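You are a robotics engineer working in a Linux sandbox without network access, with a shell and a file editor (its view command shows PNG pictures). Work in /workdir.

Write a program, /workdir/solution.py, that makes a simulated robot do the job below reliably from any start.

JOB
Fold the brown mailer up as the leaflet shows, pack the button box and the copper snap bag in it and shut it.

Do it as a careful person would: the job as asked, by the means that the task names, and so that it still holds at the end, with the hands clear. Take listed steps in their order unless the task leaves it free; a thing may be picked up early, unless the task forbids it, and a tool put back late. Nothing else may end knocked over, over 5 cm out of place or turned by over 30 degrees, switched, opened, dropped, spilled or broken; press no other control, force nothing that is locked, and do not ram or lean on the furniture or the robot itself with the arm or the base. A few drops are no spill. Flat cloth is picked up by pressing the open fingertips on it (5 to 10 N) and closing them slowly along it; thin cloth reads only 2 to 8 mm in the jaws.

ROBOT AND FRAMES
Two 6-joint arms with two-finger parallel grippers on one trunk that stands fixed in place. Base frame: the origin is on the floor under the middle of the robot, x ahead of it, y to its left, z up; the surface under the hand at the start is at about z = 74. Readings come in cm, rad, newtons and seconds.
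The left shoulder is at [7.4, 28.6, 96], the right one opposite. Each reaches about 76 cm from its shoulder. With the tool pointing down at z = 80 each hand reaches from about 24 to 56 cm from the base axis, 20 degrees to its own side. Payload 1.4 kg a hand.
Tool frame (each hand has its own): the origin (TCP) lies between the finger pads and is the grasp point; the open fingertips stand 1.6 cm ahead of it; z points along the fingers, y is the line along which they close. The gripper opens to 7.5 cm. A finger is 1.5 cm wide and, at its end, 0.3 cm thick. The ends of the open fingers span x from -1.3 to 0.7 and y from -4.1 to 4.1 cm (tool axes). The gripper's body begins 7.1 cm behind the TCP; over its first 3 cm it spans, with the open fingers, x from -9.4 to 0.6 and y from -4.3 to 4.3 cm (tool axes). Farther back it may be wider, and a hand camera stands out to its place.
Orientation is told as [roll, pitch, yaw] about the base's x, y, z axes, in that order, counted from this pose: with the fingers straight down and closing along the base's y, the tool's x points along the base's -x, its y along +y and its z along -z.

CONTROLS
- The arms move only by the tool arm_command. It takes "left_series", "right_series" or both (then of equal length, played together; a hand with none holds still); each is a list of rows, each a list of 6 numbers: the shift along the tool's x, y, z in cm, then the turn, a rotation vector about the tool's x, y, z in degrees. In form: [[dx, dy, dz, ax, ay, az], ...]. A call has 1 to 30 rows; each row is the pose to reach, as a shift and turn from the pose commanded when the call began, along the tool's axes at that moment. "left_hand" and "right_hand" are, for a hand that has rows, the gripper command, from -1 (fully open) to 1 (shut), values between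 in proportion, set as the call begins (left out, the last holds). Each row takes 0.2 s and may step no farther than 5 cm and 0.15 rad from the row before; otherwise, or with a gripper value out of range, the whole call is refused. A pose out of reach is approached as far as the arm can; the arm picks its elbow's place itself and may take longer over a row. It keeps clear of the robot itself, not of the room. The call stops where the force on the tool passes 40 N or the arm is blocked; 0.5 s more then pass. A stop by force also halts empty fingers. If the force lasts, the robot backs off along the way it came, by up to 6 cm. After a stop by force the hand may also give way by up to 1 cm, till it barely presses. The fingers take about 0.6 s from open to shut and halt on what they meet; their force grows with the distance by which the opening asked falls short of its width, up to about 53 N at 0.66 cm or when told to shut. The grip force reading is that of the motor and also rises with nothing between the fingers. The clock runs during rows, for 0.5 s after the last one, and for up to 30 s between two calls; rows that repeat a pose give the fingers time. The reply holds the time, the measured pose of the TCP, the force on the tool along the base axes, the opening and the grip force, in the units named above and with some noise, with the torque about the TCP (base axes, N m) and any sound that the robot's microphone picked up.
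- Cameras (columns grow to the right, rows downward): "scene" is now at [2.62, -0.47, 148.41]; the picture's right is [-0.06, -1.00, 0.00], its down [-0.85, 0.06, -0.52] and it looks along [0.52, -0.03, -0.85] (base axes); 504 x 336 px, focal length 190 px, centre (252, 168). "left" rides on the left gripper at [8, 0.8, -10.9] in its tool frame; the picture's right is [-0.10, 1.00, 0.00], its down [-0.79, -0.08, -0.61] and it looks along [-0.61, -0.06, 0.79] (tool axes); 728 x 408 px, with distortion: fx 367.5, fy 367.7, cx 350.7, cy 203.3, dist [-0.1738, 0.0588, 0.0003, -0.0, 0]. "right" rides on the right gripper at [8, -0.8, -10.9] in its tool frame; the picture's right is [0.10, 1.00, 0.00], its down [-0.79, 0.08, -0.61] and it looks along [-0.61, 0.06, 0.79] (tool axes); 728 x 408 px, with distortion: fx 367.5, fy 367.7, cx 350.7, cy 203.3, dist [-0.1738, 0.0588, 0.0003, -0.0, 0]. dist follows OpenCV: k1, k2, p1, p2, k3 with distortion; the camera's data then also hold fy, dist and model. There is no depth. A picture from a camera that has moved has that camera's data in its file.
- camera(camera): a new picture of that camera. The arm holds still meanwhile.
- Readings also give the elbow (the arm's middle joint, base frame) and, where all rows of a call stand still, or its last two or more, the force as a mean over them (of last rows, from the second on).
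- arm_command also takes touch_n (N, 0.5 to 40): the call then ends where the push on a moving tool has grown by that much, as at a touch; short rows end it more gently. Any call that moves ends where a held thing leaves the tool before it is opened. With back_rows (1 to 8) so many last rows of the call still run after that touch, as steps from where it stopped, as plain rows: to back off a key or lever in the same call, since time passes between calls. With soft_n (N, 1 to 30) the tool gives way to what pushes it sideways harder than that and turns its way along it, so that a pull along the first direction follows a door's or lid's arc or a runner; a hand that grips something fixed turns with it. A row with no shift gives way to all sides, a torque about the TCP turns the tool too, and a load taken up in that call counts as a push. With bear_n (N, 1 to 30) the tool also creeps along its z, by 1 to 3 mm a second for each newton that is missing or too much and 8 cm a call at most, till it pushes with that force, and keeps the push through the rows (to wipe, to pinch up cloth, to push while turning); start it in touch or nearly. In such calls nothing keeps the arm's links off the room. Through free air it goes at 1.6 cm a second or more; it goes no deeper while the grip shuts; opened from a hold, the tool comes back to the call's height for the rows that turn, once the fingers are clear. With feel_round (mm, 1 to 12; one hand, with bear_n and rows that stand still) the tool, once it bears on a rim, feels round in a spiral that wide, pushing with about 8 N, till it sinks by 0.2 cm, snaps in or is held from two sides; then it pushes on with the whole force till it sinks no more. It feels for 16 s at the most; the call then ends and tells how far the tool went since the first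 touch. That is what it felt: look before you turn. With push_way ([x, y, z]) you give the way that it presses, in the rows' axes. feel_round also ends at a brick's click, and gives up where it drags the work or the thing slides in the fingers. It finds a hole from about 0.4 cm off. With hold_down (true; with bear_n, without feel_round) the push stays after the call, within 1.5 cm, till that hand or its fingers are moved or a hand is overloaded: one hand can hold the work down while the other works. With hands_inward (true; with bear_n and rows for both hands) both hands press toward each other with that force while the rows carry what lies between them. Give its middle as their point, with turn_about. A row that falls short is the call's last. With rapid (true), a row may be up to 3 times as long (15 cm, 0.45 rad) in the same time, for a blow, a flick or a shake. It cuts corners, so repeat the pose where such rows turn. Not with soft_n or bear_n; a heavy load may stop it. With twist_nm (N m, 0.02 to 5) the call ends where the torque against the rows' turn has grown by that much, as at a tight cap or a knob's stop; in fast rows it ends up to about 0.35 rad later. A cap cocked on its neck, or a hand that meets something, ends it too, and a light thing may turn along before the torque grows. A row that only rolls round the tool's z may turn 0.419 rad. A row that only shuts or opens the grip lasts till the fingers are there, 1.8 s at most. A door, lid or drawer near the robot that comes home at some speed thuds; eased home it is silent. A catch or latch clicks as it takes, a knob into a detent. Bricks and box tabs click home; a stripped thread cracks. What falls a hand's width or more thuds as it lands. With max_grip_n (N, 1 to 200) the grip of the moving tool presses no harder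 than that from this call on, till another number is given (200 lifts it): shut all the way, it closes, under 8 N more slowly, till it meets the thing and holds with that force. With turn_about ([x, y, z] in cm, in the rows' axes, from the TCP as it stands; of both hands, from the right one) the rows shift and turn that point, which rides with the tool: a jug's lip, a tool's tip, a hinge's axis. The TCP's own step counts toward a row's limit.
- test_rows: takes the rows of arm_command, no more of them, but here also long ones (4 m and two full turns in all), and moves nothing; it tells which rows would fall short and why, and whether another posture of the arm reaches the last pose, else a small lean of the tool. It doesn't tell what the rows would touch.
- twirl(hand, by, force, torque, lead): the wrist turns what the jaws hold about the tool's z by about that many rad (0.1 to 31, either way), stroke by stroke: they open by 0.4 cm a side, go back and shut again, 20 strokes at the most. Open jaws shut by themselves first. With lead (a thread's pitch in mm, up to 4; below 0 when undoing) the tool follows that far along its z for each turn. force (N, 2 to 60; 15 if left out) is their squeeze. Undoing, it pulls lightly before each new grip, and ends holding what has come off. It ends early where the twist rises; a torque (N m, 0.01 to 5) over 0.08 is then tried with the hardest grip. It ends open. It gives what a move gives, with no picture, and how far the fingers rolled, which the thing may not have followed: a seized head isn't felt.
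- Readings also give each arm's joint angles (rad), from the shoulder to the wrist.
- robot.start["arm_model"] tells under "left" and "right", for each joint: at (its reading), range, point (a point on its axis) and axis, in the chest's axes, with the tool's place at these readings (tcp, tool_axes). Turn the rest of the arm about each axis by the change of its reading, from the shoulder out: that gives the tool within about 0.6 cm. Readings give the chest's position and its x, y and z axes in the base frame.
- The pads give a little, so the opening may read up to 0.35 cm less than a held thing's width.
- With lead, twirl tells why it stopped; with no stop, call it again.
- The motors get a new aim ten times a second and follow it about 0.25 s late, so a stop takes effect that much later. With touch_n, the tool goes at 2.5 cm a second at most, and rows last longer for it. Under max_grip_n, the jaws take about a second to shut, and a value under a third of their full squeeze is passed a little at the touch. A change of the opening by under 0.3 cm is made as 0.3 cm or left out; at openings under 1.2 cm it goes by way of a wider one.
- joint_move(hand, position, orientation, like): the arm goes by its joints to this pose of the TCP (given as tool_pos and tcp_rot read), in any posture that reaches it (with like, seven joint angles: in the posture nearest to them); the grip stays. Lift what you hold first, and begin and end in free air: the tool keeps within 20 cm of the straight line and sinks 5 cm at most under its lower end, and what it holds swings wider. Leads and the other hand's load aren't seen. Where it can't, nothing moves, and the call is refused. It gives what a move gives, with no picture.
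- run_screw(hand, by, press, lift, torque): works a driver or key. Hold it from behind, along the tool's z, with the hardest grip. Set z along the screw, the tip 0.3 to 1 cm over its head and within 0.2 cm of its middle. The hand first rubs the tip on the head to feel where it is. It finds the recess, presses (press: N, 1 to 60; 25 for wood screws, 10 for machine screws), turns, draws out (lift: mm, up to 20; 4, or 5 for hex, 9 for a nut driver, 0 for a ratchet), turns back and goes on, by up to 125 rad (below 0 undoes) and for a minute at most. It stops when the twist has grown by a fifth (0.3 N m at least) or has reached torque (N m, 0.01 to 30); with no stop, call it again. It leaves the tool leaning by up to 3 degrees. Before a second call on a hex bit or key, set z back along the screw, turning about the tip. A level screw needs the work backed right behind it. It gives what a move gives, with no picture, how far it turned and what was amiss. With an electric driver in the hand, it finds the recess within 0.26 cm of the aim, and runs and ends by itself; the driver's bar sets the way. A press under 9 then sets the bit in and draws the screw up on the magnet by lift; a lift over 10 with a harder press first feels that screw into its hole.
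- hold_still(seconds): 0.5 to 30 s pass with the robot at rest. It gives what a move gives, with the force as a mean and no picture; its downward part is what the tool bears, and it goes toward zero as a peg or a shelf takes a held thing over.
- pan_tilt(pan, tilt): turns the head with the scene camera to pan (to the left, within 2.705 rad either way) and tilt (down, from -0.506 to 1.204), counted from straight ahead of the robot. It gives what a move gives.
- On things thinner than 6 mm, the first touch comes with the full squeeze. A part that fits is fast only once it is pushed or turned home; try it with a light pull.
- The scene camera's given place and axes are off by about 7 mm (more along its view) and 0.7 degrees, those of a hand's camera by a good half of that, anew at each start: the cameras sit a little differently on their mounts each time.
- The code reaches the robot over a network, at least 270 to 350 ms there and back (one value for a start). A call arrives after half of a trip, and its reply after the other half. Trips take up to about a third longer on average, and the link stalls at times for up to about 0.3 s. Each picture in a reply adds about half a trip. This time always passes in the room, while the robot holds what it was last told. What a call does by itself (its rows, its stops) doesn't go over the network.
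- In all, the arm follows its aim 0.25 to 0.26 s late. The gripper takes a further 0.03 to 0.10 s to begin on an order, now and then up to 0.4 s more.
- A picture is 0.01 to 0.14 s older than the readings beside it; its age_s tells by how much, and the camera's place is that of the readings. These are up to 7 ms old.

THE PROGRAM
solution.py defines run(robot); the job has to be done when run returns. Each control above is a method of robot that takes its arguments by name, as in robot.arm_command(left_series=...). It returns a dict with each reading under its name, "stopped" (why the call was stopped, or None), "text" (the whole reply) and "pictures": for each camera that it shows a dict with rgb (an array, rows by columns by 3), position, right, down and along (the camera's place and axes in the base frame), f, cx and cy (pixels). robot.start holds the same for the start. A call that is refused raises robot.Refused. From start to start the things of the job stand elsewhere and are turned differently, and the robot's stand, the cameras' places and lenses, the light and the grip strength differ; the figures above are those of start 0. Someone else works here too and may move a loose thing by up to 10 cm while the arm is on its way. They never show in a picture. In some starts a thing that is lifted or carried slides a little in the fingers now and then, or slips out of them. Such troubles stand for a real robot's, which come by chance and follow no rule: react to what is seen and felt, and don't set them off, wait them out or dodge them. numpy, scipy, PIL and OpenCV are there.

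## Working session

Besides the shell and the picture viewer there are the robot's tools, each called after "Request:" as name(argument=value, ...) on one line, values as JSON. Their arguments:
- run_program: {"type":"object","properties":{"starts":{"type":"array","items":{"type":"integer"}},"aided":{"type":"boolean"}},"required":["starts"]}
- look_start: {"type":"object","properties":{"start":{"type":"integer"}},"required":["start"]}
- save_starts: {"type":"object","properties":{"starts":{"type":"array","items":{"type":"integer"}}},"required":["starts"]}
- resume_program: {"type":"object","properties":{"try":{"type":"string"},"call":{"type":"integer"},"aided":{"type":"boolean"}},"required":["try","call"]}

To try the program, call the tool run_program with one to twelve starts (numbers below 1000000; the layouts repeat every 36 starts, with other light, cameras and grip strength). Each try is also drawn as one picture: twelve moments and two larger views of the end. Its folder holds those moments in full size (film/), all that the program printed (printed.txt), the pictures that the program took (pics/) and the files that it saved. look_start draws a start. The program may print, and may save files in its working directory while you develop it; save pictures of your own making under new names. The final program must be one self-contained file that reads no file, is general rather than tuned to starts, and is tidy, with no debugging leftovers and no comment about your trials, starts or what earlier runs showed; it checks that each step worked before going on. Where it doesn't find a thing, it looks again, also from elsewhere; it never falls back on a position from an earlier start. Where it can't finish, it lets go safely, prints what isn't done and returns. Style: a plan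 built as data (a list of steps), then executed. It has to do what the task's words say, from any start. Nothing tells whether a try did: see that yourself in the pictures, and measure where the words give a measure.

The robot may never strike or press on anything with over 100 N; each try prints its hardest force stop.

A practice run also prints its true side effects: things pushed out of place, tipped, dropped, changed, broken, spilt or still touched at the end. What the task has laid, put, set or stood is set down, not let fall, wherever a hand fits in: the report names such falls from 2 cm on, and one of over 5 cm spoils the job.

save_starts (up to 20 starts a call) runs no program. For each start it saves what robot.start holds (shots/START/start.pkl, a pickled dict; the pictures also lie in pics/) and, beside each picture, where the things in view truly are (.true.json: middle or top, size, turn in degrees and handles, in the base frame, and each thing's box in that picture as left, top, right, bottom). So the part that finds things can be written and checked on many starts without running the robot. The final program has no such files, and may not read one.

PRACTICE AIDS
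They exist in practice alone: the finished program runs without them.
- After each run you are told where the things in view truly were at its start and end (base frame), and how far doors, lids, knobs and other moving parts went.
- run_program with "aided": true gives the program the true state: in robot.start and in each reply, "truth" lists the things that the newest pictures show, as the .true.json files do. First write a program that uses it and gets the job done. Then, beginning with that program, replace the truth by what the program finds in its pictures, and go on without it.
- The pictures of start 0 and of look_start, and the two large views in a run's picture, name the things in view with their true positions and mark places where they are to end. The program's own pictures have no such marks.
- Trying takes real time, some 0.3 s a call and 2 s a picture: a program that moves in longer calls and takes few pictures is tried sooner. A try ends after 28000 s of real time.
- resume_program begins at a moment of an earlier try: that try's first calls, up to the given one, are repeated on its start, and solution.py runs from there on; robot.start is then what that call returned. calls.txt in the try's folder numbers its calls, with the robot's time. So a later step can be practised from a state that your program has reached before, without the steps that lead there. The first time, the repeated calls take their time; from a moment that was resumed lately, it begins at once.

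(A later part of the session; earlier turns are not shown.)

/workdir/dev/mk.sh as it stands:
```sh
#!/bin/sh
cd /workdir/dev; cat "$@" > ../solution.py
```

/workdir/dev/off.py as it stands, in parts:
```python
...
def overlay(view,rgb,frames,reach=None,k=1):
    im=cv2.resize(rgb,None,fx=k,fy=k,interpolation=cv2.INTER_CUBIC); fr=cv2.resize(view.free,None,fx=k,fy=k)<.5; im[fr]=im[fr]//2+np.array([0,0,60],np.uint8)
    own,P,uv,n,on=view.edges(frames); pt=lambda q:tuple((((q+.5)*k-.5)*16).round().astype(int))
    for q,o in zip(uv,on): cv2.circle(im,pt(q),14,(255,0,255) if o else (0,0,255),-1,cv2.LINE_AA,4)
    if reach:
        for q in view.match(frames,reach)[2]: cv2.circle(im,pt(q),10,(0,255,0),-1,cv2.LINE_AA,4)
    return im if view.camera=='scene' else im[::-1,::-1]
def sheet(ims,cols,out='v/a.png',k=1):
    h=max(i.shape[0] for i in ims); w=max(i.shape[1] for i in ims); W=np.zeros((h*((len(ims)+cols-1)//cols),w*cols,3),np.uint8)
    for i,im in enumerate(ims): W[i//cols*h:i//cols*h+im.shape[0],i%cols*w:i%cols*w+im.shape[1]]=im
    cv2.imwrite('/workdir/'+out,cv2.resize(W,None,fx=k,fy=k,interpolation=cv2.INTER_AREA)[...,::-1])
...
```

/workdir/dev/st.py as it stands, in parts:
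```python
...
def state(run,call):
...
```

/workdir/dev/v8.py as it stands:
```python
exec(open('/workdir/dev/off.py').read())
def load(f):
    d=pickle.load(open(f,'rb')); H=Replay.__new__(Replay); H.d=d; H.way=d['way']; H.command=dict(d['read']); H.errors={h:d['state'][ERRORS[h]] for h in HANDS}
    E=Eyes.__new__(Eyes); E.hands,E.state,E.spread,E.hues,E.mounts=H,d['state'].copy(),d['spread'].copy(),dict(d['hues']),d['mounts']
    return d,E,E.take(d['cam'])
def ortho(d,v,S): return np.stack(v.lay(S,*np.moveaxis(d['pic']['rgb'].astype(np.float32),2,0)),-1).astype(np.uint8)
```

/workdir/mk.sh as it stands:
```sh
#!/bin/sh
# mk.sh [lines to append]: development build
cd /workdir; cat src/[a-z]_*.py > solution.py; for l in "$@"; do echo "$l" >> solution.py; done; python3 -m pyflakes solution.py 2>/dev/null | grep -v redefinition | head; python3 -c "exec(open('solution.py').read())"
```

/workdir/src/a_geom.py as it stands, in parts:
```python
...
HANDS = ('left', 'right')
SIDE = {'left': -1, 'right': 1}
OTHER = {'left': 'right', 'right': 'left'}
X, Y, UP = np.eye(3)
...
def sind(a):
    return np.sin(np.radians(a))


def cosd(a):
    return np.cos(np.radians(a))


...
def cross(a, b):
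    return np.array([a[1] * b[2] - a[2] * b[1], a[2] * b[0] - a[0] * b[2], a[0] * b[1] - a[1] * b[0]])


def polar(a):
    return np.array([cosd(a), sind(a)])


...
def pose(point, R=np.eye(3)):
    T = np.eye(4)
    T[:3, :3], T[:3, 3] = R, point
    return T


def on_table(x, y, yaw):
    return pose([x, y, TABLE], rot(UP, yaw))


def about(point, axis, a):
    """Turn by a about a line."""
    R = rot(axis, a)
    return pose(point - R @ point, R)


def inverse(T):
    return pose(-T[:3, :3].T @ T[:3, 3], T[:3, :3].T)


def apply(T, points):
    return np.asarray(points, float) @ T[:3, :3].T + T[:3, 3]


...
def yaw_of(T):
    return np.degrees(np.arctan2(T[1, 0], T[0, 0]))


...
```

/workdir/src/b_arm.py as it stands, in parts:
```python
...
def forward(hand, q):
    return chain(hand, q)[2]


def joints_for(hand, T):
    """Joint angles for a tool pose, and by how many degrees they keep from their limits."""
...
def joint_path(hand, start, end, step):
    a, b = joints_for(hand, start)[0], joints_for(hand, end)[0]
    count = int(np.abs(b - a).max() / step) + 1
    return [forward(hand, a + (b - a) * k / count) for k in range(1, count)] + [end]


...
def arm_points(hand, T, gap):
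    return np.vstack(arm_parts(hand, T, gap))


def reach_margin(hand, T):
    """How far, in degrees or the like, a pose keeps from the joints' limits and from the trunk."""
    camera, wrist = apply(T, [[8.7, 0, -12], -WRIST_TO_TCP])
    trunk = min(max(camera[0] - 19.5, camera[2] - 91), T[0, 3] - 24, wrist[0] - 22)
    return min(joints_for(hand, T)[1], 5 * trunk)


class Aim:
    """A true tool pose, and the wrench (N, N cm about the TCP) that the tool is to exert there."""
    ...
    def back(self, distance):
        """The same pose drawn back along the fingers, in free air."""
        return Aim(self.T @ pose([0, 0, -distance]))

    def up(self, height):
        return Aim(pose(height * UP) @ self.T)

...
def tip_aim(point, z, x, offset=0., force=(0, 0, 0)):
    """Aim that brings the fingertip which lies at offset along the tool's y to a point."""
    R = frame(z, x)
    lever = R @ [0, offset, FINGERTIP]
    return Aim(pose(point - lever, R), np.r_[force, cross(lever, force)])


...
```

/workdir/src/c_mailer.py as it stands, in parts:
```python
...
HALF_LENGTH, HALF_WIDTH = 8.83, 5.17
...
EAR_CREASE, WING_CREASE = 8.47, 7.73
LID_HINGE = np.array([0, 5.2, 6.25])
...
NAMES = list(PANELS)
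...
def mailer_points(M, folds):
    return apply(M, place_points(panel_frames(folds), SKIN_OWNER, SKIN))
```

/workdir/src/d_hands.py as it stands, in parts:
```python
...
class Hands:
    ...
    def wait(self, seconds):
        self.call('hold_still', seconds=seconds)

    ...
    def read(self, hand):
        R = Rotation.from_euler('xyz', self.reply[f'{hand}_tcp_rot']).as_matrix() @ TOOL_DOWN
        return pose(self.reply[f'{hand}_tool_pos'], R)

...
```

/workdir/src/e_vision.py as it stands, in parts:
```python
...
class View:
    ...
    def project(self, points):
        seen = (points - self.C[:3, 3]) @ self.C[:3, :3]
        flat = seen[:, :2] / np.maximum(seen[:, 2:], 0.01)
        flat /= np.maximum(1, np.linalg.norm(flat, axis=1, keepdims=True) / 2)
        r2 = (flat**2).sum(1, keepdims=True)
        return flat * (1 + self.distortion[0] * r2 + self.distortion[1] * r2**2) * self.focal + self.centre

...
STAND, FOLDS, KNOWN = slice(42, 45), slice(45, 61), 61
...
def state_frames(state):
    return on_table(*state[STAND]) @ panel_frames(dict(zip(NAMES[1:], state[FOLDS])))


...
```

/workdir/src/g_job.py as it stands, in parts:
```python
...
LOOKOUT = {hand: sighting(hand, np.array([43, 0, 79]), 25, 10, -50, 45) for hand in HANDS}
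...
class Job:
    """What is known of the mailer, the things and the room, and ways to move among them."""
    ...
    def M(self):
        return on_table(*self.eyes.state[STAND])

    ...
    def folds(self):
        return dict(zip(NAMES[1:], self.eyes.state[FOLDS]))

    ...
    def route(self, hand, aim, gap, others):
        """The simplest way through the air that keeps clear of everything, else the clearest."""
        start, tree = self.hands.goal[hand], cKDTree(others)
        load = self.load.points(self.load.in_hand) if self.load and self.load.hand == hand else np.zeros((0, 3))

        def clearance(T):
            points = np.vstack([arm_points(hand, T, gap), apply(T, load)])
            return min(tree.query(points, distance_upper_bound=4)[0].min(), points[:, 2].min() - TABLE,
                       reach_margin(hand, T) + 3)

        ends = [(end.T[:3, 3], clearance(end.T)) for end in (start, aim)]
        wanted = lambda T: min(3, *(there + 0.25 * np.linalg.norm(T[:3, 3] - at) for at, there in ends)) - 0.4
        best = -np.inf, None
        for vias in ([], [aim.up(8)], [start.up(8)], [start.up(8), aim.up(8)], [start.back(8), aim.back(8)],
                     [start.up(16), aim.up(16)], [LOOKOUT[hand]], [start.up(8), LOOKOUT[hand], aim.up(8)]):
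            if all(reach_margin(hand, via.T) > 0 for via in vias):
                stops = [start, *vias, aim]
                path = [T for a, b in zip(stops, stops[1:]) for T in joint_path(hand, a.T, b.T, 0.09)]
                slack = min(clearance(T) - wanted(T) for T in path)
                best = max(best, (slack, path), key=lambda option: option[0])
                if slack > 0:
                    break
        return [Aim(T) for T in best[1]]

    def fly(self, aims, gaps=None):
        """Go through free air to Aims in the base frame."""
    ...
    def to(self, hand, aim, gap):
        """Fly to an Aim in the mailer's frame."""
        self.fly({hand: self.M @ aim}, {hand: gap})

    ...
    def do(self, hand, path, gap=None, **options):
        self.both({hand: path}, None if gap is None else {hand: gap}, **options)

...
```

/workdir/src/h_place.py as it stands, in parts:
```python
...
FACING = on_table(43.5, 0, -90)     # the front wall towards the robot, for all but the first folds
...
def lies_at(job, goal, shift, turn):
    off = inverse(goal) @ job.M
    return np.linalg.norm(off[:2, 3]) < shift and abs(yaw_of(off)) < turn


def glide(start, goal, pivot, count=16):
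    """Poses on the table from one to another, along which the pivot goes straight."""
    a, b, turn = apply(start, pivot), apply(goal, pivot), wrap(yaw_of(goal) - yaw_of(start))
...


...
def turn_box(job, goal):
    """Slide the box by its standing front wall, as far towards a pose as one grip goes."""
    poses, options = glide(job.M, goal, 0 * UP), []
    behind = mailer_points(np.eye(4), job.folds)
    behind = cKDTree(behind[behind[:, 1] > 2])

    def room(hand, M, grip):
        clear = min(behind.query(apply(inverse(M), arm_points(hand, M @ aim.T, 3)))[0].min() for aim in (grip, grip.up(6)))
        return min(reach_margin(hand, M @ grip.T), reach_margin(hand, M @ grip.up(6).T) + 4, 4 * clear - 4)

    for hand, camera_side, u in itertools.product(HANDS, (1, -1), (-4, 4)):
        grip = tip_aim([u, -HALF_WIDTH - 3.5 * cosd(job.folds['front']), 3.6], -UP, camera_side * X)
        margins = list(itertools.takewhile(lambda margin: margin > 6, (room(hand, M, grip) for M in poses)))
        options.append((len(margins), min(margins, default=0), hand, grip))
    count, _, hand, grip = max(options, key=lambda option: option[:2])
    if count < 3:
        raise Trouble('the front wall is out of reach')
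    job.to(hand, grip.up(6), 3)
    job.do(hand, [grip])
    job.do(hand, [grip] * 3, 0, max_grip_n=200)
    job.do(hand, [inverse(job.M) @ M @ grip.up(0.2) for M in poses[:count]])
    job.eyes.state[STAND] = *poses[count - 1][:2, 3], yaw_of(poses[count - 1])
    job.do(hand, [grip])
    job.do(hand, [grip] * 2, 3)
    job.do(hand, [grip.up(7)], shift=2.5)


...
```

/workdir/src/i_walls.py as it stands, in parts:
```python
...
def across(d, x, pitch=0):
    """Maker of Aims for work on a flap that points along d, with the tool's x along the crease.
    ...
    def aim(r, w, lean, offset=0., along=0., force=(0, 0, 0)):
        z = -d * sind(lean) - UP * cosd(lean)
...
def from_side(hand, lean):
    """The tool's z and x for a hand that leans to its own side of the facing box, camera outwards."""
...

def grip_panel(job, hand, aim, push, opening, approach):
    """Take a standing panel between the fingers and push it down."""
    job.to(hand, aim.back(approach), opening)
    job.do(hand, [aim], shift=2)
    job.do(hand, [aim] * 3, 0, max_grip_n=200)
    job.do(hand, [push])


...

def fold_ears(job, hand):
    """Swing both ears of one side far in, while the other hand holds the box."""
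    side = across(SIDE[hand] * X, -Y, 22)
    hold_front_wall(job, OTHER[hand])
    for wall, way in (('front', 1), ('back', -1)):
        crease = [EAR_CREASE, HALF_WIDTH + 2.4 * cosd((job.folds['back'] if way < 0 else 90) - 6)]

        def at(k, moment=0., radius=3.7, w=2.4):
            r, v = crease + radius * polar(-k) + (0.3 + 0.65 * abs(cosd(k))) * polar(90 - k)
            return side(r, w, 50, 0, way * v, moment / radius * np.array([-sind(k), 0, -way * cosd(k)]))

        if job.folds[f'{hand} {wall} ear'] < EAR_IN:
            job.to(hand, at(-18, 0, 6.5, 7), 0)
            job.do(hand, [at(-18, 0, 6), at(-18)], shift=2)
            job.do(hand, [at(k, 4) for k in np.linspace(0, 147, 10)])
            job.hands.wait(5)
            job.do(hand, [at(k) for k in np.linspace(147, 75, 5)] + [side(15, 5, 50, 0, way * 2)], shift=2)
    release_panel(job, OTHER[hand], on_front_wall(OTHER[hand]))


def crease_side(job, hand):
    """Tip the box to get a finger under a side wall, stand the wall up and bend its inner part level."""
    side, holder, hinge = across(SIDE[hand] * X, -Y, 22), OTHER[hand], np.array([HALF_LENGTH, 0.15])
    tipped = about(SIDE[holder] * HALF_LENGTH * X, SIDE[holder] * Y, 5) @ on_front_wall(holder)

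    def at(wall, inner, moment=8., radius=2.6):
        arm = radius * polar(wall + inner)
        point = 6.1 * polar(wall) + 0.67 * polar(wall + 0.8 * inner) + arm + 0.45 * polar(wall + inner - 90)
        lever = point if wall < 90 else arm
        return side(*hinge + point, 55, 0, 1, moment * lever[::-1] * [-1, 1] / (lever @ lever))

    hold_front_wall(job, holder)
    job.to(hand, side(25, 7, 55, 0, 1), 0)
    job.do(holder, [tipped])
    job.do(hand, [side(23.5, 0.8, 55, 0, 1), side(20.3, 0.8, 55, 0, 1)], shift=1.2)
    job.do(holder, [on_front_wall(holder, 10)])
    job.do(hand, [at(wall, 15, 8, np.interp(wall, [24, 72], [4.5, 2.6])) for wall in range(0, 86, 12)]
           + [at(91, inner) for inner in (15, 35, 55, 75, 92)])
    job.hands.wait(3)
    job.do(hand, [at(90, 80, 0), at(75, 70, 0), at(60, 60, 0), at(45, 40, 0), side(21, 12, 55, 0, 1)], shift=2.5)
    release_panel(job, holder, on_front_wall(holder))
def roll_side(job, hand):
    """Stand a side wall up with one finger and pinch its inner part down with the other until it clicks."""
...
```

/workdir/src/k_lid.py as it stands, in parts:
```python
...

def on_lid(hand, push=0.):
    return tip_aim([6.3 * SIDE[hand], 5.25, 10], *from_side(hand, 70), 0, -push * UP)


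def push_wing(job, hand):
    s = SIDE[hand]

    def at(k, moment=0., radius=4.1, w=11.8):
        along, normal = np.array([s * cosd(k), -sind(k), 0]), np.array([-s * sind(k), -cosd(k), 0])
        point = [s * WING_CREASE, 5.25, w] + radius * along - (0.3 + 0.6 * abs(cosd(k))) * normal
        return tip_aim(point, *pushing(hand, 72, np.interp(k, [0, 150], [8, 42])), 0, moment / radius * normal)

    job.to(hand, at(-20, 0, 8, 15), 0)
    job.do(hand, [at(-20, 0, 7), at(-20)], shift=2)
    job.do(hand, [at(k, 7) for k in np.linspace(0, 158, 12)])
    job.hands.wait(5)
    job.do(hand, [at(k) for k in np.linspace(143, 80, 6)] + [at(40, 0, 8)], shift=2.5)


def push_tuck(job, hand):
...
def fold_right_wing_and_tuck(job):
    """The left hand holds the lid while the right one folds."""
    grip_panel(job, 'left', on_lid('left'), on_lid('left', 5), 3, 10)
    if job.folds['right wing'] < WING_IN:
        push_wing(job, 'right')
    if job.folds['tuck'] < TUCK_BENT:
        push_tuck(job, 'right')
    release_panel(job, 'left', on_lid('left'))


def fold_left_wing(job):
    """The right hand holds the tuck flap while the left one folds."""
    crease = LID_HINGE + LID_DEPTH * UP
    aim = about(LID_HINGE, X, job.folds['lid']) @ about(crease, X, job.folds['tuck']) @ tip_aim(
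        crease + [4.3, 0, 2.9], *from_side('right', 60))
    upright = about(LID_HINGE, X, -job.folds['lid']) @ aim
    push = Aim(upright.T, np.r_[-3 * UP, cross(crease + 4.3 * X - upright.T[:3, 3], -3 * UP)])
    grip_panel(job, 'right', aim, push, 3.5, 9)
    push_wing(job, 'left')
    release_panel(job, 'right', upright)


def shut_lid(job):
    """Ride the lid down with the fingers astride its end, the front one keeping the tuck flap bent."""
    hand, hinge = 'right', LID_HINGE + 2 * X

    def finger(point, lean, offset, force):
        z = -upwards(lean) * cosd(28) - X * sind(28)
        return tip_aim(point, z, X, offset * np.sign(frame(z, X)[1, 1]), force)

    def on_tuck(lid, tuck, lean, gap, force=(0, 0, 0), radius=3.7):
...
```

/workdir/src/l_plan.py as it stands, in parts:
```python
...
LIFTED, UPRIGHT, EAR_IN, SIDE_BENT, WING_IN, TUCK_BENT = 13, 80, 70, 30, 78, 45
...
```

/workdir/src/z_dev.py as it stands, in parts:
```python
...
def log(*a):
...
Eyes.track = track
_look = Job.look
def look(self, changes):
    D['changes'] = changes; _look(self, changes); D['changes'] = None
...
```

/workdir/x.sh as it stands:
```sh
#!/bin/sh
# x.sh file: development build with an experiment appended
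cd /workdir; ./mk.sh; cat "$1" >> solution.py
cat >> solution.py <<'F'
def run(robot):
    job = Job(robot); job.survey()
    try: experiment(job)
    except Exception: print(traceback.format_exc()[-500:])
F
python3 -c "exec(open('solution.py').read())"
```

Request:
resume_program(try="089_start24", call=82, aided=true)

```text
start 24: the program ran to its end; ended at 744 s after 254 calls; force stops 0; side effects: none; picture: runs/092_start24/film.png
truly, at the start (base frame, cm): brown mailer middle [45.8, -5.1, 74.1], turned -87.0 degrees; button box middle [59.3, -34.9, 74.9], turned 127.0 degrees; brown mailer inside top [46.2, -5.1, 74.3], turned -87.0 degrees; copper snap bag middle [69.8, 17.9, 74.9], turned -75.0 degrees; knurled mast rod middle [41.5, -61.0, 81.0], turned -90.0 degrees; plain mast rod middle [41.5, -66.5, 81.0], turned -90.0 degrees; peg block middle [41.5, -66.0, 75.2], turned -90.0 degrees; teal thread cone middle [51.5, -59.2, 79.6], turned 120.0 degrees; black thumb nut middle [41.5, -71.5, 76.1], turned -90.0 degrees; orange thread cone middle [51.5, -68.5, 79.6], turned -20.0 degrees; purple thread cone middle [61.0, -59.2, 79.6], turned 50.0 degrees; yellow thread cone middle [61.0, -68.5, 79.6], turned -90.0 degrees; brown mailer left inner wall middle [44.8, 13.4, 74.1], turned to -0.0 degrees (shut 90.0, open 0.0); brown mailer right inner wall middle [46.7, -23.7, 74.1], turned to -0.0 degrees (shut 90.0, open 0.0); brown mailer left wall top middle [45.0, 10.2, 74.1], turned to -0.0 degrees (shut 90.0, open 0.0); brown mailer right wall top middle [46.6, -20.4, 74.1], turned to -0.0 degrees (shut 90.0, open 0.0)
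truly, at the end (base frame, cm): brown mailer middle [43.5, -0.7, 74.1], turned -90.0 degrees; button box middle [59.3, -34.9, 74.9], turned 127.0 degrees; brown mailer inside top [43.9, -0.7, 74.3], turned -90.0 degrees; copper snap bag middle [69.8, 17.9, 74.9], turned -75.0 degrees; brown mailer right inner wall middle [43.5, -10.5, 80.5], turned to 71.8 degrees (shut 90.0, open 0.0); brown mailer right wall top middle [43.5, -13.3, 79.3], turned to 39.4 degrees (shut 90.0, open 0.0); brown mailer right lid wing middle [50.6, -10.7, 85.1], turned to 0.7 degrees (shut 90.0, open 0.0); brown mailer left lid wing middle [50.6, 9.2, 85.1], turned to 1.2 degrees (shut 90.0, open 0.0); brown mailer tuck flap middle [51.1, -0.7, 92.6], turned to 19.2 degrees (shut 90.0, open 0.0); brown mailer right front ear middle [40.6, -9.3, 77.1], turned to 86.0 degrees (shut 90.0, open 0.0); brown mailer left front ear middle [40.6, 8.0, 77.1], turned to 84.1 degrees (shut 90.0, open 0.0); brown mailer right outer wall middle [43.5, -11.4, 76.6], turned to 51.7 degrees (shut 90.0, open 0.0); brown mailer left inner wall middle [43.6, 17.9, 74.3], turned to 0.1 degrees (shut 90.0, open 0.0); brown mailer right back ear middle [47.0, -9.7, 77.4], turned to 78.7 degrees (shut 90.0, open 0.0); brown mailer left wall top middle [43.6, 14.6, 74.2], turned to 0.4 degrees (shut 90.0, open 0.0); brown mailer left back ear middle [47.0, 8.2, 77.4], turned to 80.0 degrees (shut 90.0, open 0.0)
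truly, parts that move: brown mailer left inner wall turns from 90 (shut) to 0 (open) degrees: -0 at the start, -0 to 0.2 on the way, 0.1 at the end; brown mailer right inner wall turns from 90 (shut) to 0 (open) degrees: -0 at the start, -0 to 119.9 on the way, 71.8 at the end; brown mailer left wall top turns from 90 (shut) to 0 (open) degrees: -0 at the start, -0 to 0.4 on the way, 0.4 at the end; brown mailer right wall top turns from 90 (shut) to 0 (open) degrees: -0 at the start, -0 to 72.7 on the way, 39.4 at the end; brown mailer left front ear turns from 90 (shut) to 0 (open) degrees: -0 at the start, -43.5 to 144.6 on the way, 84.1 at the end; brown mailer right front ear turns from 90 (shut) to 0 (open) degrees: -0 at the start, -46 to 145.3 on the way, 86 at the end; brown mailer right outer wall turns from 90 (shut) to 0 (open) degrees: -0 at the start, -0 to 90.4 on the way, 51.7 at the end; brown mailer front wall turns from 90 (shut) to 0 (open) degrees: 0 at the start, 0 to 154.1 on the way, 89.6 at the end
Stopped: could not roll the right wall in.  Not done: roll the right wall in; roll the left wall in; pack the button box; pack the copper snap bag; shut the lid; press the lid home.
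last: [336] roll right wall in: 52 39 72 moved 0.0,0.1,0.0  t=744
```

```bash
cd /workdir; cat > dev/tr.py <<'E'
import re,sys,glob
out=''
for l in open(glob.glob(f'/workdir/runs/{sys.argv[1]}*')[0]+'/log.txt'):
    if l[0]=='#': out+='\n'+l[2:22].strip()+':'
    m=re.search(rf' {sys.argv[2]}=(\S+)',l)
    if m: out+=f' {l.split()[0]}:{m[1]}'
print('\n'.join(x for x in out.split('\n') if x[-1:]!=':')[:900])
E
python3 dev/tr.py 092 ba; cat runs/092*/steps.txt
```

```text
fold the front and b: 90:100 91:101 92:53 93:141 94:145 95:146 96:148 97:149 99:144 100:89
turn the box to face: 108:88 109:87
turn the box to face: 121:86
turn the box to face: 132:85 133:84
fold the left ears i: 153:83 155:84
fold the right ears: 175:83 177:84
fold the right wall: 194:81
roll the right wall: 210:80 212:81
roll the right wall: 232:80
roll the right wall: 254:79 257:80
roll the right wall: 276:79 279:80
roll the right wall: 298:79 302:80
roll the right wall: 320:79 324:80
[105] fold front and back wa: 92 89 -0 19 moved 0.0,0.6,-2.0 
[117] turn box to face robot:  moved 0.2,-0.2,0.2 
[129] turn box to face robot:  moved 0.1,-0.0,0.2 
[141] turn box to face robot:  moved -0.0,-0.3,-0.2 
[163] fold left ears in: 84 80 moved 0.0,-0.1,-1.0 
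[185] fold right ears in: 85 79 moved 0.0,0.1,1.0 
[204] fold right wall up: 49 36 12 moved 0.5,0.1,0.0 
[226] roll right wall in: 51 39 64 moved 0.1,-0.1,0.0 
[248] roll right wall in: 52 39 69 moved 0.1,-0.3,0.0 
[270] roll right wall in: 52 39 71 moved 0.1,-0.2,0.0 
[292] roll right wall in: 52 39 71 moved 0.1,-0.0,0.0 
[314] roll right wall in: 52 39 72 moved 0.1,-0.1,0.0 
[336] roll right wall in: 52 39 72 moved 0.0,0.1,0.0 
```

```bash
cd /workdir; sed -i '/job.hands.wait(30)/d;/job.hands.wait(22)/d' src/i_walls.py; cat > dev/x4.py <<'E'
def on_front_wall(hand, push=0., fold=90.):
    return tip_aim([6.3 * SIDE[hand], 5.2 + 10 * cosd(fold), 10], *from_side(hand, 70), 0, -0.7 * push * UP)
def hold_front_wall(job, hand):
    job.to(hand, on_front_wall(hand, 0, job.folds['back']).back(10), 4)
    job.do(hand, [on_front_wall(hand, 0, job.folds['back']), on_front_wall(hand)], shift=2)
    job.do(hand, [on_front_wall(hand)] * 3, 0, max_grip_n=200)
    job.do(hand, [on_front_wall(hand, 10)])
def experiment(job):
    for hand in ('right','left'):
        log('#', hand)
        crease_side(job, hand); job.look({}); roll_side(job, hand); job.look({})
E
./x.sh dev/x4.py
```

```text
(no output)
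```

Request:
resume_program(try="089_start24", call=183, aided=true)

```text
start 24: the program ran to its end; ended at 564 s after 78 calls; force stops 0; side effects: none; picture: runs/093_start24/film.png
truly, at the start (base frame, cm): brown mailer middle [45.8, -5.1, 74.1], turned -87.0 degrees; button box middle [59.3, -34.9, 74.9], turned 127.0 degrees; brown mailer inside top [46.2, -5.1, 74.3], turned -87.0 degrees; copper snap bag middle [69.8, 17.9, 74.9], turned -75.0 degrees; knurled mast rod middle [41.5, -61.0, 81.0], turned -90.0 degrees; plain mast rod middle [41.5, -66.5, 81.0], turned -90.0 degrees; peg block middle [41.5, -66.0, 75.2], turned -90.0 degrees; teal thread cone middle [51.5, -59.2, 79.6], turned 120.0 degrees; black thumb nut middle [41.5, -71.5, 76.1], turned -90.0 degrees; orange thread cone middle [51.5, -68.5, 79.6], turned -20.0 degrees; purple thread cone middle [61.0, -59.2, 79.6], turned 50.0 degrees; yellow thread cone middle [61.0, -68.5, 79.6], turned -90.0 degrees; brown mailer left inner wall middle [44.8, 13.4, 74.1], turned to -0.0 degrees (shut 90.0, open 0.0); brown mailer right inner wall middle [46.7, -23.7, 74.1], turned to -0.0 degrees (shut 90.0, open 0.0); brown mailer left wall top middle [45.0, 10.2, 74.1], turned to -0.0 degrees (shut 90.0, open 0.0); brown mailer right wall top middle [46.6, -20.4, 74.1], turned to -0.0 degrees (shut 90.0, open 0.0)
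truly, at the end (base frame, cm): brown mailer middle [42.7, -0.1, 74.1], turned -92.0 degrees; button box middle [59.3, -34.9, 74.9], turned 127.0 degrees; brown mailer inside top [43.1, -0.1, 74.3], turned -92.0 degrees; copper snap bag middle [69.8, 17.9, 74.9], turned -75.0 degrees; brown mailer right lid wing middle [47.6, -10.3, 85.3], turned to 0.1 degrees (shut 90.0, open 0.0); brown mailer left lid wing middle [48.4, 9.6, 85.2], turned to 0.8 degrees (shut 90.0, open 0.0); brown mailer tuck flap middle [47.3, -0.3, 92.8], turned to 17.1 degrees (shut 90.0, open 0.0); brown mailer left inner wall middle [43.1, 9.5, 80.8], turned to 46.7 degrees (shut 90.0, open 0.0); brown mailer right wall top middle [42.4, -8.6, 80.2], turned to 93.2 degrees (shut 90.0, open 0.0); brown mailer left wall top middle [43.2, 12.4, 79.3], turned to 58.1 degrees (shut 90.0, open 0.0); brown mailer left front ear middle [40.1, 8.7, 77.1], turned to 85.2 degrees (shut 90.0, open 0.0); brown mailer right outer wall middle [42.4, -9.0, 77.2], turned to 89.5 degrees (shut 90.0, open 0.0); brown mailer right inner wall middle [42.4, -8.3, 77.2], turned to 86.1 degrees (shut 90.0, open 0.0); brown mailer left outer wall middle [43.2, 10.6, 76.6], turned to 51.7 degrees (shut 90.0, open 0.0); brown mailer lid middle [48.0, -0.3, 85.2], turned to 0.1 degrees (shut 90.0, open 0.0); brown mailer left back ear middle [46.0, 8.4, 77.1], turned to 85.8 degrees (shut 90.0, open 0.0)
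truly, parts that move: brown mailer left inner wall turns from 90 (shut) to 0 (open) degrees: -0 at the start, -0 to 88.4 on the way, 46.7 at the end; brown mailer right inner wall turns from 90 (shut) to 0 (open) degrees: -0 at the start, -0 to 110.7 on the way, 86.1 at the end; brown mailer left wall top turns from 90 (shut) to 0 (open) degrees: -0 at the start, -0 to 99.7 on the way, 58.1 at the end; brown mailer right wall top turns from 90 (shut) to 0 (open) degrees: -0 at the start, -0 to 99.5 on the way, 93.2 at the end; brown mailer right lid wing turns from 90 (shut) to 0 (open) degrees: 1.5 at the start, 0.1 to 1.5 on the way, 0.1 at the end; brown mailer left lid wing turns from 90 (shut) to 0 (open) degrees: 1.4 at the start, 0.8 to 1.6 on the way, 0.8 at the end; brown mailer right front ear turns from 90 (shut) to 0 (open) degrees: 85.4 at the start, 85.3 to 90.1 on the way, 89.4 at the end; brown mailer tuck flap turns from 90 (shut) to 0 (open) degrees: 19.1 at the start, 16.3 to 19.1 on the way, 17.1 at the end
```

```bash
cd /workdir; cut -c1-150 runs/093_start24/log.txt | grep -v "| *$" | cut -d' ' -f1,3- 
```

```text
#
184 l14 -14.8,6.9,13.3 e0.9,0.6,-0.1 g4.0 F7 | fr=88 ba=83 tu=19 Lbaea=84 Lfrea=84 Lwi=1 Rbaea=80 Rfrea=85 Rwi=2 M=43.2,-0.1,-91.0 box=58.4,-35.2,
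186 l3 -6.4,5.1,9.6 e-0.1,-0.1,-0.4 g0.2 F5 | ba=88 li=1 Lwi=2 Rwi=1 M=42.7,0.1,-91.0 
188 r12 24.8,-0.1,6.9 e-0.2,0.9,-0.1 g0.0 F3 | ba=89 li=0 
189 l3 -7.2,5.3,10.8 e-0.1,0.1,0.6 g0.2 F1 | ba=88 Lou=2 Lto=1 M=43.1,0.3,-91.0 
191 l2 -7.1,5.2,9.1 e-0.8,-0.0,-0.9 g0.2 F7 | ba=86 li=2 Lou=1 Lwi=1 Rou=4 Rto=2 Rin=2 M=42.8,0.6,-90.0 
192 r21 5.6,-0.3,7.0 e0.1,0.7,0.2 g0.0 F7 | fr=87 Rou=90 Rto=80 Rin=11 Rbaea=90 Rfrea=90 M=42.8,0.6,-91.0 
193 hold_still | Rto=83 Rin=10 M=42.8,0.5,-91.0 
194 r11 20.4,-2.6,12.9 e-0.6,-1.6,0.9 g0.0 F4 | Rto=46 Rin=2 
195 l2 -5.7,5.3,10.4 e0.6,0.1,0.4 g0.2 F4 | Rou=47 M=42.9,-0.5,-92.0 
196 l2 -5.9,5.3,10.0 e0.4,0.1,0.0 g2.4 F3 | li=1 M=42.8,-0.5,-92.0 
197 l4 -14.8,3.6,13.4 e-0.0,-1.6,0.4 g2.4 F7 | Lin=1 Rbaea=82 Rfrea=85 
204 l3 -6.2,5.1,10.0 e0.1,-0.1,-0.0 g0.2 F3 | ba=87 li=2 Lou=0 Rbaea=83 M=42.3,-0.4,-92.0 
205 l2 -6.4,4.9,9.6 e-0.1,-0.3,-0.4 g0.2 F9 | ba=88 li=1 Rbaea=84 M=42.2,-0.4,-92.0 
206 r30 17.6,-2.2,8.4 e-0.4,-1.4,1.8 g5.0 F4 | Rin=1 
207 r14 9.7,-1.7,5.7 e3.0,-0.9,-0.4 g5.0 F5 | Rou=90 Rto=71 Rin=5 Rbaea=90 Rfrea=90 M=42.2,-0.3,-92.0 
208 r8 8.9,-0.8,5.0 e1.8,0.0,1.1 g5.0 F7 | Rto=100 Rin=28 
209 r2 7.2,-0.2,4.3 e-0.7,0.6,1.0 g3.8 F4 | Rto=99 Rin=42 
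210 r2 7.8,-0.2,4.1 e-0.6,0.6,1.1 g2.8 F5 | Rin=58 
211 r4 8.1,-0.2,4.1 e-0.8,0.6,1.0 g2.0 F5 | Rto=77 Rin=90 
212 r3 7.5,0.1,4.3 e-1.0,0.9,1.0 g0.9 F2 | Rto=69 Rin=111 
213 r4 9.4,-0.5,4.1 e0.4,0.3,1.0 g1.6 F9 | Rto=95 Rin=86  click
214 r4 8.2,-0.6,3.5 e-0.5,0.2,0.2 g3.1 F6 | fr=88 Rto=94 Rbaea=89 Rfrea=89 
215 r4 8.1,-1.6,11.1 e0.6,-0.8,-0.1 g3.1 F3 | li=0 tu=17 
216 l2 -6.1,5.3,10.4 e0.2,0.1,0.4 g0.2 F5 | M=42.5,-0.4,-92.0 
217 l2 -6.2,5.5,10.3 e0.1,0.3,0.3 g2.4 F3 | M=42.6,-0.4,-92.0 
#
223 r12 14.7,6.0,13.5 e-1.0,0.6,0.1 g4.0 F8 | Lou=1 
225 r3 6.4,4.9,9.9 e0.1,-0.3,-0.1 g0.2 F1 | ba=89 li=1 Lou=0 Rto=93 M=42.1,-0.5,-92.0 
228 r3 7.2,5.3,11.1 e-0.0,0.1,1.0 g0.2 F5 | li=0 M=42.7,-0.7,-92.0 
230 r2 7.1,5.5,9.4 e0.8,0.3,-0.6 g0.2 F10 | li=4 Lou=4 Lto=2 Lin=2 M=42.4,-1.0,-93.0 
231 l21 -5.8,-0.9,6.2 e-0.3,0.1,-0.6 g0.0 F4 | li=0 Lou=90 Lto=96 Lin=10 Lbaea=90 Lfrea=90 M=42.4,-0.9,-93.0 
232 hold_still | fr=89 Lto=98 Lin=9 
233 l11 -20.3,-2.4,12.6 e0.7,-1.4,0.6 g0.0 F3 | ba=88 li=1 Lou=50 Lto=55 Lin=2 
234 r2 6.3,5.1,10.4 e-0.0,-0.1,0.4 g0.2 F2 | Lou=49 Rwi=0 M=42.3,-0.5,-92.0 
235 r2 6.4,5.1,10.1 e0.1,-0.1,0.1 g2.5 F3 | ba=89 
236 r4 15.0,3.6,13.3 e0.2,-1.6,0.2 g2.5 F6 | Lbaea=85 Lfrea=85 
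243 r3 6.1,5.0,10.2 e-0.2,-0.2,0.2 g0.2 F1 | M=42.0,-0.4,-92.0 
244 r2 6.3,5.0,9.9 e-0.0,-0.2,-0.1 g0.2 F10 | M=41.9,-0.4,-92.0 
245 l27 -17.5,-1.9,8.2 e0.3,-1.1,1.3 g5.0 F4 | Lou=48 
246 l14 -9.6,-1.3,5.4 e-2.9,-0.5,-0.7 g5.0 F4 | Lou=90 Lto=78 Lin=4 Lbaea=90 Lfrea=90 
247 l8 -9.0,-0.8,4.8 e-1.9,0.0,0.9 g5.0 F6 | Lto=100 Lin=28 M=41.9,-0.5,-92.0 
248 l2 -7.5,-0.3,4.2 e0.4,0.5,0.9 g3.8 F3 | Lin=42 
249 l2 -8.1,-0.2,4.1 e0.4,0.6,1.1 g2.8 F5 | Lto=99 Lin=57 
250 l4 -8.2,-0.2,4.1 e0.7,0.6,1.0 g2.4 F4 | Lto=96 Lin=64 
251 l3 -7.5,0.1,4.6 e1.0,0.9,1.3 g1.4 F5 | Lto=83 Lin=83 M=41.9,-0.4,-92.0 
252 l4 -9.3,-0.4,4.4 e-0.2,0.4,1.2 g2.1 F11 | Lto=79 Lin=88 Lbaea=95 Lfrea=94 
253 l4 -7.4,0.0,4.0 e1.3,0.8,0.8 g3.1 F5 | Lou=88 Lto=83 Lin=69 Lbaea=89 Lfrea=89 
254 l4 -8.3,-1.6,11.0 e-0.7,-0.8,-0.1 g3.1 F6 | Lou=52 Lto=58 Lin=47 Lbaea=86 Lfrea=85 
256 r2 6.1,5.0,10.1 e-0.2,-0.2,0.1 g2.4 F2 | li=0 
257 r4 14.7,3.6,13.4 e-0.0,-1.6,0.3 g2.4 F7 | tu=16 
258 l12 -17.5,-14.3,27.2 e1.1,-2.8,1.0 g0.0 F5 r12 20.8,-11.1,26.6 e2.3,-1.0,0.4 g0.0 F4 | tu=17 
```

```bash
cd /workdir; python3 - <<'E'
p='src/i_walls.py'; s=open(p).read()
a=s.index('def grip_panel'); b=s.index('def fold_ears')
s=s[:a]+'''@contextlib.contextmanager
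def holding(job, hand, leaning, upright, approach=9):
    """Take a panel between the fingers as it leans, and meanwhile hold it upright and push it down."""
    job.to(hand, leaning.back(approach), 3.6)
    job.do(hand, [Aim(leaning.T), Aim(upright.T)], shift=2)
    job.do(hand, [Aim(upright.T)] * 3, 0, max_grip_n=200)
    job.do(hand, [upright])
    yield upright
    job.do(hand, [Aim(upright.T)])
    job.do(hand, [Aim(upright.T)] * 2, 3)
    job.do(hand, [upright.back(9)], shift=2.5)


def holding_front_wall(job, hand):
    grip = tip_aim([4 * SIDE[hand], -HALF_WIDTH, 4.5], *from_side(hand, 45), 0, -10 * UP)
    return holding(job, hand, pose(-4.8 * cosd(job.folds['front']) * Y) @ grip, grip, 7)


def holding_lid(job, hand, push):
    """This also keeps the back wall upright, and so its ears low enough for a side wall to roll over them."""
    grip = tip_aim([6.3 * SIDE[hand], HALF_WIDTH, 10], *from_side(hand, 70), 0, -push * UP)
    lean = 6.2 * cosd(job.folds['back']) + 4.5 * cosd(job.folds['back'] + job.folds['lid'])
    return holding(job, hand, pose(lean * Y) @ grip, grip, 10)


'''+s[b:]
a=s.index('def fold_ears')
s=s[:a]+'''def fold_ears(job, hand):
    """Swing both ears of one side far in, while the other hand holds the box."""
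    side = across(SIDE[hand] * X, -Y, 22)

    def at(k, moment=0., radius=3.7, w=2.4):
        r, v = crease + radius * polar(-k) + (0.3 + 0.65 * abs(cosd(k))) * polar(90 - k)
        return side(r, w, 50, 0, way * v, moment / radius * np.array([-sind(k), 0, -way * cosd(k)]))

    with holding_front_wall(job, OTHER[hand]):
        for wall, way, fold in (('front', 1, 90), ('back', -1, job.folds['back'])):
            crease = [EAR_CREASE, HALF_WIDTH + 2.4 * cosd(fold - 6)]
            if job.folds[f'{hand} {wall} ear'] < EAR_IN:
                job.to(hand, at(-18, 0, 6.5, 7), 0)
                job.do(hand, [at(-18, 0, 6), at(-18)], shift=2)
                job.do(hand, [at(k, 4) for k in np.linspace(0, 147, 10)])
                job.hands.wait(5)
                job.do(hand, [at(k) for k in np.linspace(147, 75, 5)] + [side(15, 5, 50, 0, way * 2)], shift=2)


def crease_side(job, hand):
    """Tip the box to get a finger under a side wall, stand the wall up and bend its inner part level."""
    side, holder, hinge = across(SIDE[hand] * X, -Y, 22), OTHER[hand], np.array([HALF_LENGTH, 0.15])

    def at(wall, inner, moment=8., radius=2.6):
        arm = radius * polar(wall + inner)
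        point = 6.1 * polar(wall) + 0.67 * polar(wall + 0.8 * inner) + arm + 0.45 * polar(wall + inner - 90)
        lever = point if wall < 90 else arm
        return side(*hinge + point, 55, 0, 1, moment * lever[::-1] * [-1, 1] / (lever @ lever))

    with holding_lid(job, holder, 7) as grip:
        job.to(hand, side(25, 7, 55, 0, 1), 0)
        job.do(holder, [about(SIDE[holder] * HALF_LENGTH * X, SIDE[holder] * Y, 6) @ Aim(grip.T)])
        job.do(hand, [side(23.5, 0.8, 55, 0, 1), side(20.3, 0.8, 55, 0, 1)], shift=1.2)
        job.do(holder, [grip])
        job.do(hand, [at(wall, 15, 8, np.interp(wall, [24, 72], [4.5, 2.6])) for wall in range(0, 86, 12)]
               + [at(91, inner) for inner in (15, 35, 55, 75, 92)])
        job.hands.wait(3)
        job.do(hand, [at(90, 80, 0), at(75, 70, 0), at(60, 60, 0), at(45, 40, 0), side(21, 12, 55, 0, 1)], shift=2.5)


def roll_side(job, hand):
    """Stand a side wall up with one finger and pinch its inner part down with the other until it clicks."""
    side, start, clicks = across(SIDE[hand] * X, -Y, 31), job.folds[f'{hand} outer'], job.hands.clicks

    def behind(wall, lean, radius=4.8, push=0., back=0.):
        point = [HALF_LENGTH, 0.15] + radius * polar(wall) + 0.2 * polar(wall - 90) + back * polar(90 - lean)
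        return side(*point, lean, -2.5, 0.8, push * polar(wall + 90))

    def astride(lean, gap, depth=3.):
        return side(*[9, 6.3] - depth * polar(90 - lean), lean, -gap / 2, 0.8)

    with holding_lid(job, OTHER[hand], 7):
        job.to(hand, behind(start - 8, 126 - start, back=6), 5)
        job.do(hand, [behind(start - 8, 126 - start)]
               + [behind(wall, 118 - wall, push=2) for wall in np.linspace(start, 91, 5)])
        job.do(hand, [behind(91, 0, 4.6, 1), astride(-16, 5, 1.8)])
        for gap, depth in ((3.8, 2.6), (2.8, 3)):
            job.do(hand, [astride(-16, gap, depth)] * 2, gap)
        job.do(hand, [astride(-16, 1.9)] * 4, 0, max_grip_n=25)
        for force in (35, 200, 200):
            if job.hands.clicks == clicks:
                job.do(hand, [astride(0, 1)] * 3, 0, max_grip_n=force)
                job.do(hand, [astride(-20, 2)] * 2, 0, max_grip_n=25)
        job.do(hand, [astride(-8, 1.5)] * 2, 3, max_grip_n=200)
        job.do(hand, [astride(-8, 1.5, -5)], shift=2.5)
'''
open(p,'w').write(s)

p='src/k_lid.py'; s=open(p).read()
a=s.index('def on_lid'); b=s.index('def push_wing'); s=s[:a]+s[b:]
a=s.index("    grip_panel(job, 'left'"); b=s.index('def fold_left_wing')
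s=s[:a]+'''    with holding_lid(job, 'left', 5):
        if job.folds['right wing'] < WING_IN:
            push_wing(job, 'right')
        if job.folds['tuck'] < TUCK_BENT:
            push_tuck(job, 'right')


'''+s[b:]
a=s.index("    upright = about(LID_HINGE, X, -job"); b=s.index('def shut_lid')
s=s[:a]+'''    upright = about(LID_HINGE, X, -job.folds['lid']) @ aim.T
    with holding(job, 'right', aim, Aim(upright, np.r_[-3 * UP, cross(crease + 4.3 * X - upright[:3, 3], -3 * UP)])):
        push_wing(job, 'left')


'''+s[b:]
open(p,'w').write(s)

p='src/h_place.py'; s=open(p).read()
s=s.replace('''    for hand, camera_side, u in itertools.product(HANDS, (1, -1), (-4, 4)):
''','''    before_lid = [hand for hand in HANDS if apply(inverse(job.M), LOOKOUT[hand].T[:3, 3])[1] < 8]
    for hand, camera_side, u in itertools.product(before_lid or HANDS, (1, -1), (-4, 4)):
''')
open(p,'w').write(s)

p='src/g_job.py'; s=open(p).read()
a=s.index("        best = -np.inf, None\n        for vias"); b=s.index('    def fly')
s=s[:a]+'''        halfway = (joints_for(hand, start.T)[0] + joints_for(hand, aim.T)[0]) / 2
        detours = [Aim(forward(hand, halfway + q)) for q in np.random.default_rng(0).normal(0, 0.35, (40, 6))]
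        best = -np.inf, [aim.T]
        for vias in ([], [aim.up(8)], [start.up(8)], [start.up(8), aim.up(8)], [start.back(8), aim.back(8)],
                     [start.up(16), aim.up(16)], [LOOKOUT[hand]], [start.up(8), LOOKOUT[hand], aim.up(8)],
                     *([via, aim.up(6)] for via in detours), *([start.back(6), via, aim.back(6)] for via in detours)):
            if all(reach_margin(hand, via.T) > 0 for via in vias):
                stops = [start, *vias, aim]
                path = [T for a, b in zip(stops, stops[1:]) for T in joint_path(hand, a.T, b.T, 0.09)]
                slacks = list(itertools.takewhile(lambda s: s > best[0], (clearance(T) - wanted(T) for T in path)))
                if len(slacks) == len(path):
                    best = min(slacks), path
                if best[0] > (0 if len(vias) < 2 else -0.5):
                    break
        self.slack = best[0]
        return [Aim(T) for T in best[1]]

'''+s[b:]
open(p,'w').write(s)
p='src/z_dev.py'; s=open(p).read()
s=s.replace("_look = Job.look\n","""_route = Job.route
def route(self, hand, *a):
    path = _route(self, hand, *a)
    if self.slack < -0.5: log('   route', hand, f'{self.slack:.1f}', len(path))
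    return path
Job.route = route
_look = Job.look
""")
open(p,'w').write(s)
E
./mk.sh; cat > dev/w1.py <<'E'
exec(open('/workdir/dev/st.py').read())
for run,c in (('089_start3',105),('089_start12',111),('089_start24',103),('089_start9',94)):
    J=state(run,c); print(J.eyes.state[STAND])
    for k in range(4):
        if lies_at(J,FACING,3,8): break
        t=time.time(); J.hands.robot.trace=[]; turn_box(J,FACING); s=J.slack; J.fly(LOOKOUT); print('  ',J.hands.robot.trace[0][0],s,J.slack,J.eyes.state[STAND],time.time()-t)
E
python3 dev/w1.py
```

```text
[35.8  -4.01 -6.05]
   right 1.2102859919390143 9.075940700133097 [ 38.88  -2.4  -39.63] 0.27494072914123535Traceback (most recent call last):
  File "/workdir/dev/w1.py", line 6, in <module>
    t=time.time(); J.hands.robot.trace=[]; turn_box(J,FACING); s=J.slack; J.fly(LOOKOUT); print('  ',J.hands.robot.trace[0][0],s,J.slack,J.eyes.state[STAND],time.time()-t)
                                           ~~~~~~~~^^^^^^^^^^
  File "<string>", line 1086, in turn_box
Trouble: the front wall is out of reach
```

```bash
cd /workdir; cat > dev/w2.py <<'E'
exec(open('/workdir/dev/st.py').read())
J=state('089_start3',105)
behind = mailer_points(np.eye(4), J.folds); behind = cKDTree(behind[behind[:, 1] > 2])
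for start in (on_table(36,-4,-6),on_table(40,6,178)):
  poses=glide(start,FACING,0*UP,10); print([round(yaw_of(M)) for M in poses])
  for hand,cs,u,lean in itertools.product(HANDS,(1,-1),(0,),(0,25,-20)):
    grip = tip_aim([u, -HALF_WIDTH, 3.6], -UP*cosd(lean)-cs*X*sind(lean), cs * X)
    r=[(round(min(reach_margin(hand,M@grip.T),reach_margin(hand,M@grip.up(6).T)+4)),round(min(behind.query(apply(inverse(M), arm_points(hand, M @ aim.T, 3)))[0].min() for aim in (grip, grip.up(6))))) for M in poses]
    if max(a for a,b in r)>6: print(hand,cs,u,lean,' '.join(f'{a}/{b}' for a,b in r))
E
python3 dev/w2.py
```

```text
[-6, -15, -25, -34, -43, -53, -62, -71, -81, -90]
left -1 0 0 1/5 1/6 1/6 7/6 10/6 14/6 17/6 20/6 22/5 24/3
left -1 0 25 12/6 14/6 18/6 24/6 32/6 41/6 53/6 61/5 58/3 54/2
right 1 0 0 -16/2 -5/1 6/1 16/1 27/1 37/1 35/0 32/1 28/2 24/3
right 1 0 25 -27/4 -18/2 -8/1 3/1 13/0 25/1 36/1 46/1 50/1 54/2
right 1 0 -20 -9/1 3/2 15/2 25/1 31/2 33/2 25/3 16/3 5/4 -11/5
right -1 0 0 37/4 37/3 37/1 38/1 38/1 32/1 21/1 11/0 0/1 -10/1
right -1 0 25 12/2 14/1 18/1 24/1 30/1 19/1 8/0 -2/1 -12/1 -21/3
right -1 0 -20 14/6 17/5 21/4 26/3 31/3 36/2 30/2 19/2 7/2 -5/2
[178, -172, -162, -151, -141, -131, -121, -110, -100, -90]
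left 1 0 0 32/6 33/5 34/3 35/1 35/1 36/1 26/1 14/1 2/1 -10/1
left 1 0 25 35/4 33/3 34/1 36/1 40/1 27/1 14/0 1/1 -10/1 -21/3
left 1 0 -20 0/6 6/6 12/5 18/4 24/3 31/2 35/2 22/1 9/2 -5/1
left -1 0 0 -32/3 -19/2 -7/1 6/1 18/1 30/1 34/1 32/1 28/2 24/3
left -1 0 25 -40/5 -29/4 -19/2 -7/1 5/0 18/1 31/1 43/1 49/1 54/2
left -1 0 -20 -28/3 -14/1 0/2 14/2 27/1 36/2 27/3 17/3 5/4 -11/5
right 1 0 0 -30/2 -27/3 -23/4 -17/6 -10/6 -2/6 8/6 16/6 21/5 24/3
right 1 0 25 23/6 33/6 34/6 36/6 41/6 48/6 57/6 60/5 58/3 54/2
```

```bash
cd /workdir; python3 - <<'E'
p='src/h_place.py'; s=open(p).read()
a=s.index('    before_lid = '); b=s.index('    if count < 3')
s=s[:a]+'''    for hand, way, u, lean in itertools.product(HANDS, (1, -1), (-4, 4), (0, 25, -15)):
        z = -UP * cosd(lean) - way * X * sind(lean)
        grip = tip_aim([u, -HALF_WIDTH - 3.5 * cosd(job.folds['front']), 3.6], z, way * X)
        margins = list(itertools.takewhile(lambda margin: margin > 6, (room(hand, M, grip) for M in poses)))
        before_lid = apply(inverse(job.M), LOOKOUT[hand].T[:3, 3])[1] < 10
        options.append((before_lid and len(margins) > 3, len(margins), min(margins, default=0) - abs(lean) / 5, hand, grip))
    _, count, _, hand, grip = max(options, key=lambda option: option[:3])
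'''+s[b:]
open(p,'w').write(s)
E
python3 dev/w1.py
```

```text
[35.8  -4.01 -6.05]
   right 1.0600129200426038 8.643179641022167 [ 41.96  -0.8  -73.21] 0.547609806060791
   right 1.2053619197609438 9.85154721331825 [ 43.5   0.  -90. ] 0.36580753326416016
[ 37.43   4.6  177.86]
   left 1.1831397044714218 18.855639484276672 [  40.26    2.46 -139.14] 0.3717958927154541
   left 1.0270496417913217 18.855639484276672 [ 43.07   0.33 -96.55] 0.46534061431884766
[43.97 -7.   -7.2 ]
   right 1.2144883725784523 9.119934703092463 [ 43.75  -3.73 -45.84] 0.2764124870300293
   left 0.09686718370673164 18.855639484276672 [ 43.52  -0.25 -87.06] 0.3991055488586426
[  38.26    5.43 -177.37]
   left 1.202661800674603 18.855639484276672 [  40.71    2.9  -136.6 ] 0.30423974990844727
   right 0.18253939986213608 10.063027749408244 [ 43.31   0.19 -93.11] 0.4115316867828369
```

```bash
cd /workdir; cat > dev/looks.py <<'E'
exec(open('/workdir/dev/v8.py').read())
TN = {'front': 'front wall', 'back': 'back wall', 'lid': 'lid', 'tuck': 'tuck flap'}
for _h in HANDS:
    for _k, _v in {'outer': 'outer wall', 'top': 'wall top', 'inner': 'inner wall', 'back ear': 'back ear', 'front ear': 'front ear', 'wing': 'lid wing'}.items(): TN[f'{_h} {_k}'] = f'{_h} {_v}'
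SHORT = {k: ''.join(w[0].upper() if w in HANDS else w[:2] for w in k.split()) for k in TN}
def looks(run):
    fs=sorted(glob.glob(f'/workdir/runs/{run}/p*.pkl')); out=[]
    for i,f in enumerate(fs[:-2]):
        if f.endswith('scene.pkl') and fs[i+1].endswith('left.pkl') and fs[i+2].endswith('right.pkl'):
            if pickle.load(open(f,'rb')).get('changes') is not None: out.append(fs[i:i+3])
    return out
def truth(d):
    T=d['truth']; t=T['brown mailer']; M=d['G']@on_table(*t['centre'][:2],t['yaw']); s=d['state'].copy()
    s[STAND]=*M[:2,3],yaw_of(M); s[FOLDS]=[T.get('brown mailer '+TN[k],{'now':0})['now'] for k in NAMES[1:]]; return s
def crop(d,v,fr,reach=None):
    c=v.project(fr[0,:3,3][None]+[[0,0,5]])[0]
    if v.camera=='scene':
        im=overlay(v,d['pic']['rgb'],fr,reach,3); c=c*3; return im[int(c[1])-150:int(c[1])+130,int(c[0])-210:int(c[0])+210]
    im=overlay(v,d['pic']['rgb'],fr,reach); return im[:280,154:574] if 0 else im[10:290,170:590]
E
cat > dev/w3.py <<'E'
exec(open('/workdir/dev/looks.py').read())
L=looks(sys.argv[1]); print(len(L)); ims=[]
for k in eval(sys.argv[2]):
    X3=[load(f) for f in L[k]]; s=truth(X3[2][0])
    for d,E,v in X3: ims.append(crop(d,v,state_frames(s)))
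sheet(ims,3)
E
python3 dev/w3.py 089_start9 "[2,3,6,8]"
```

```text
18
```

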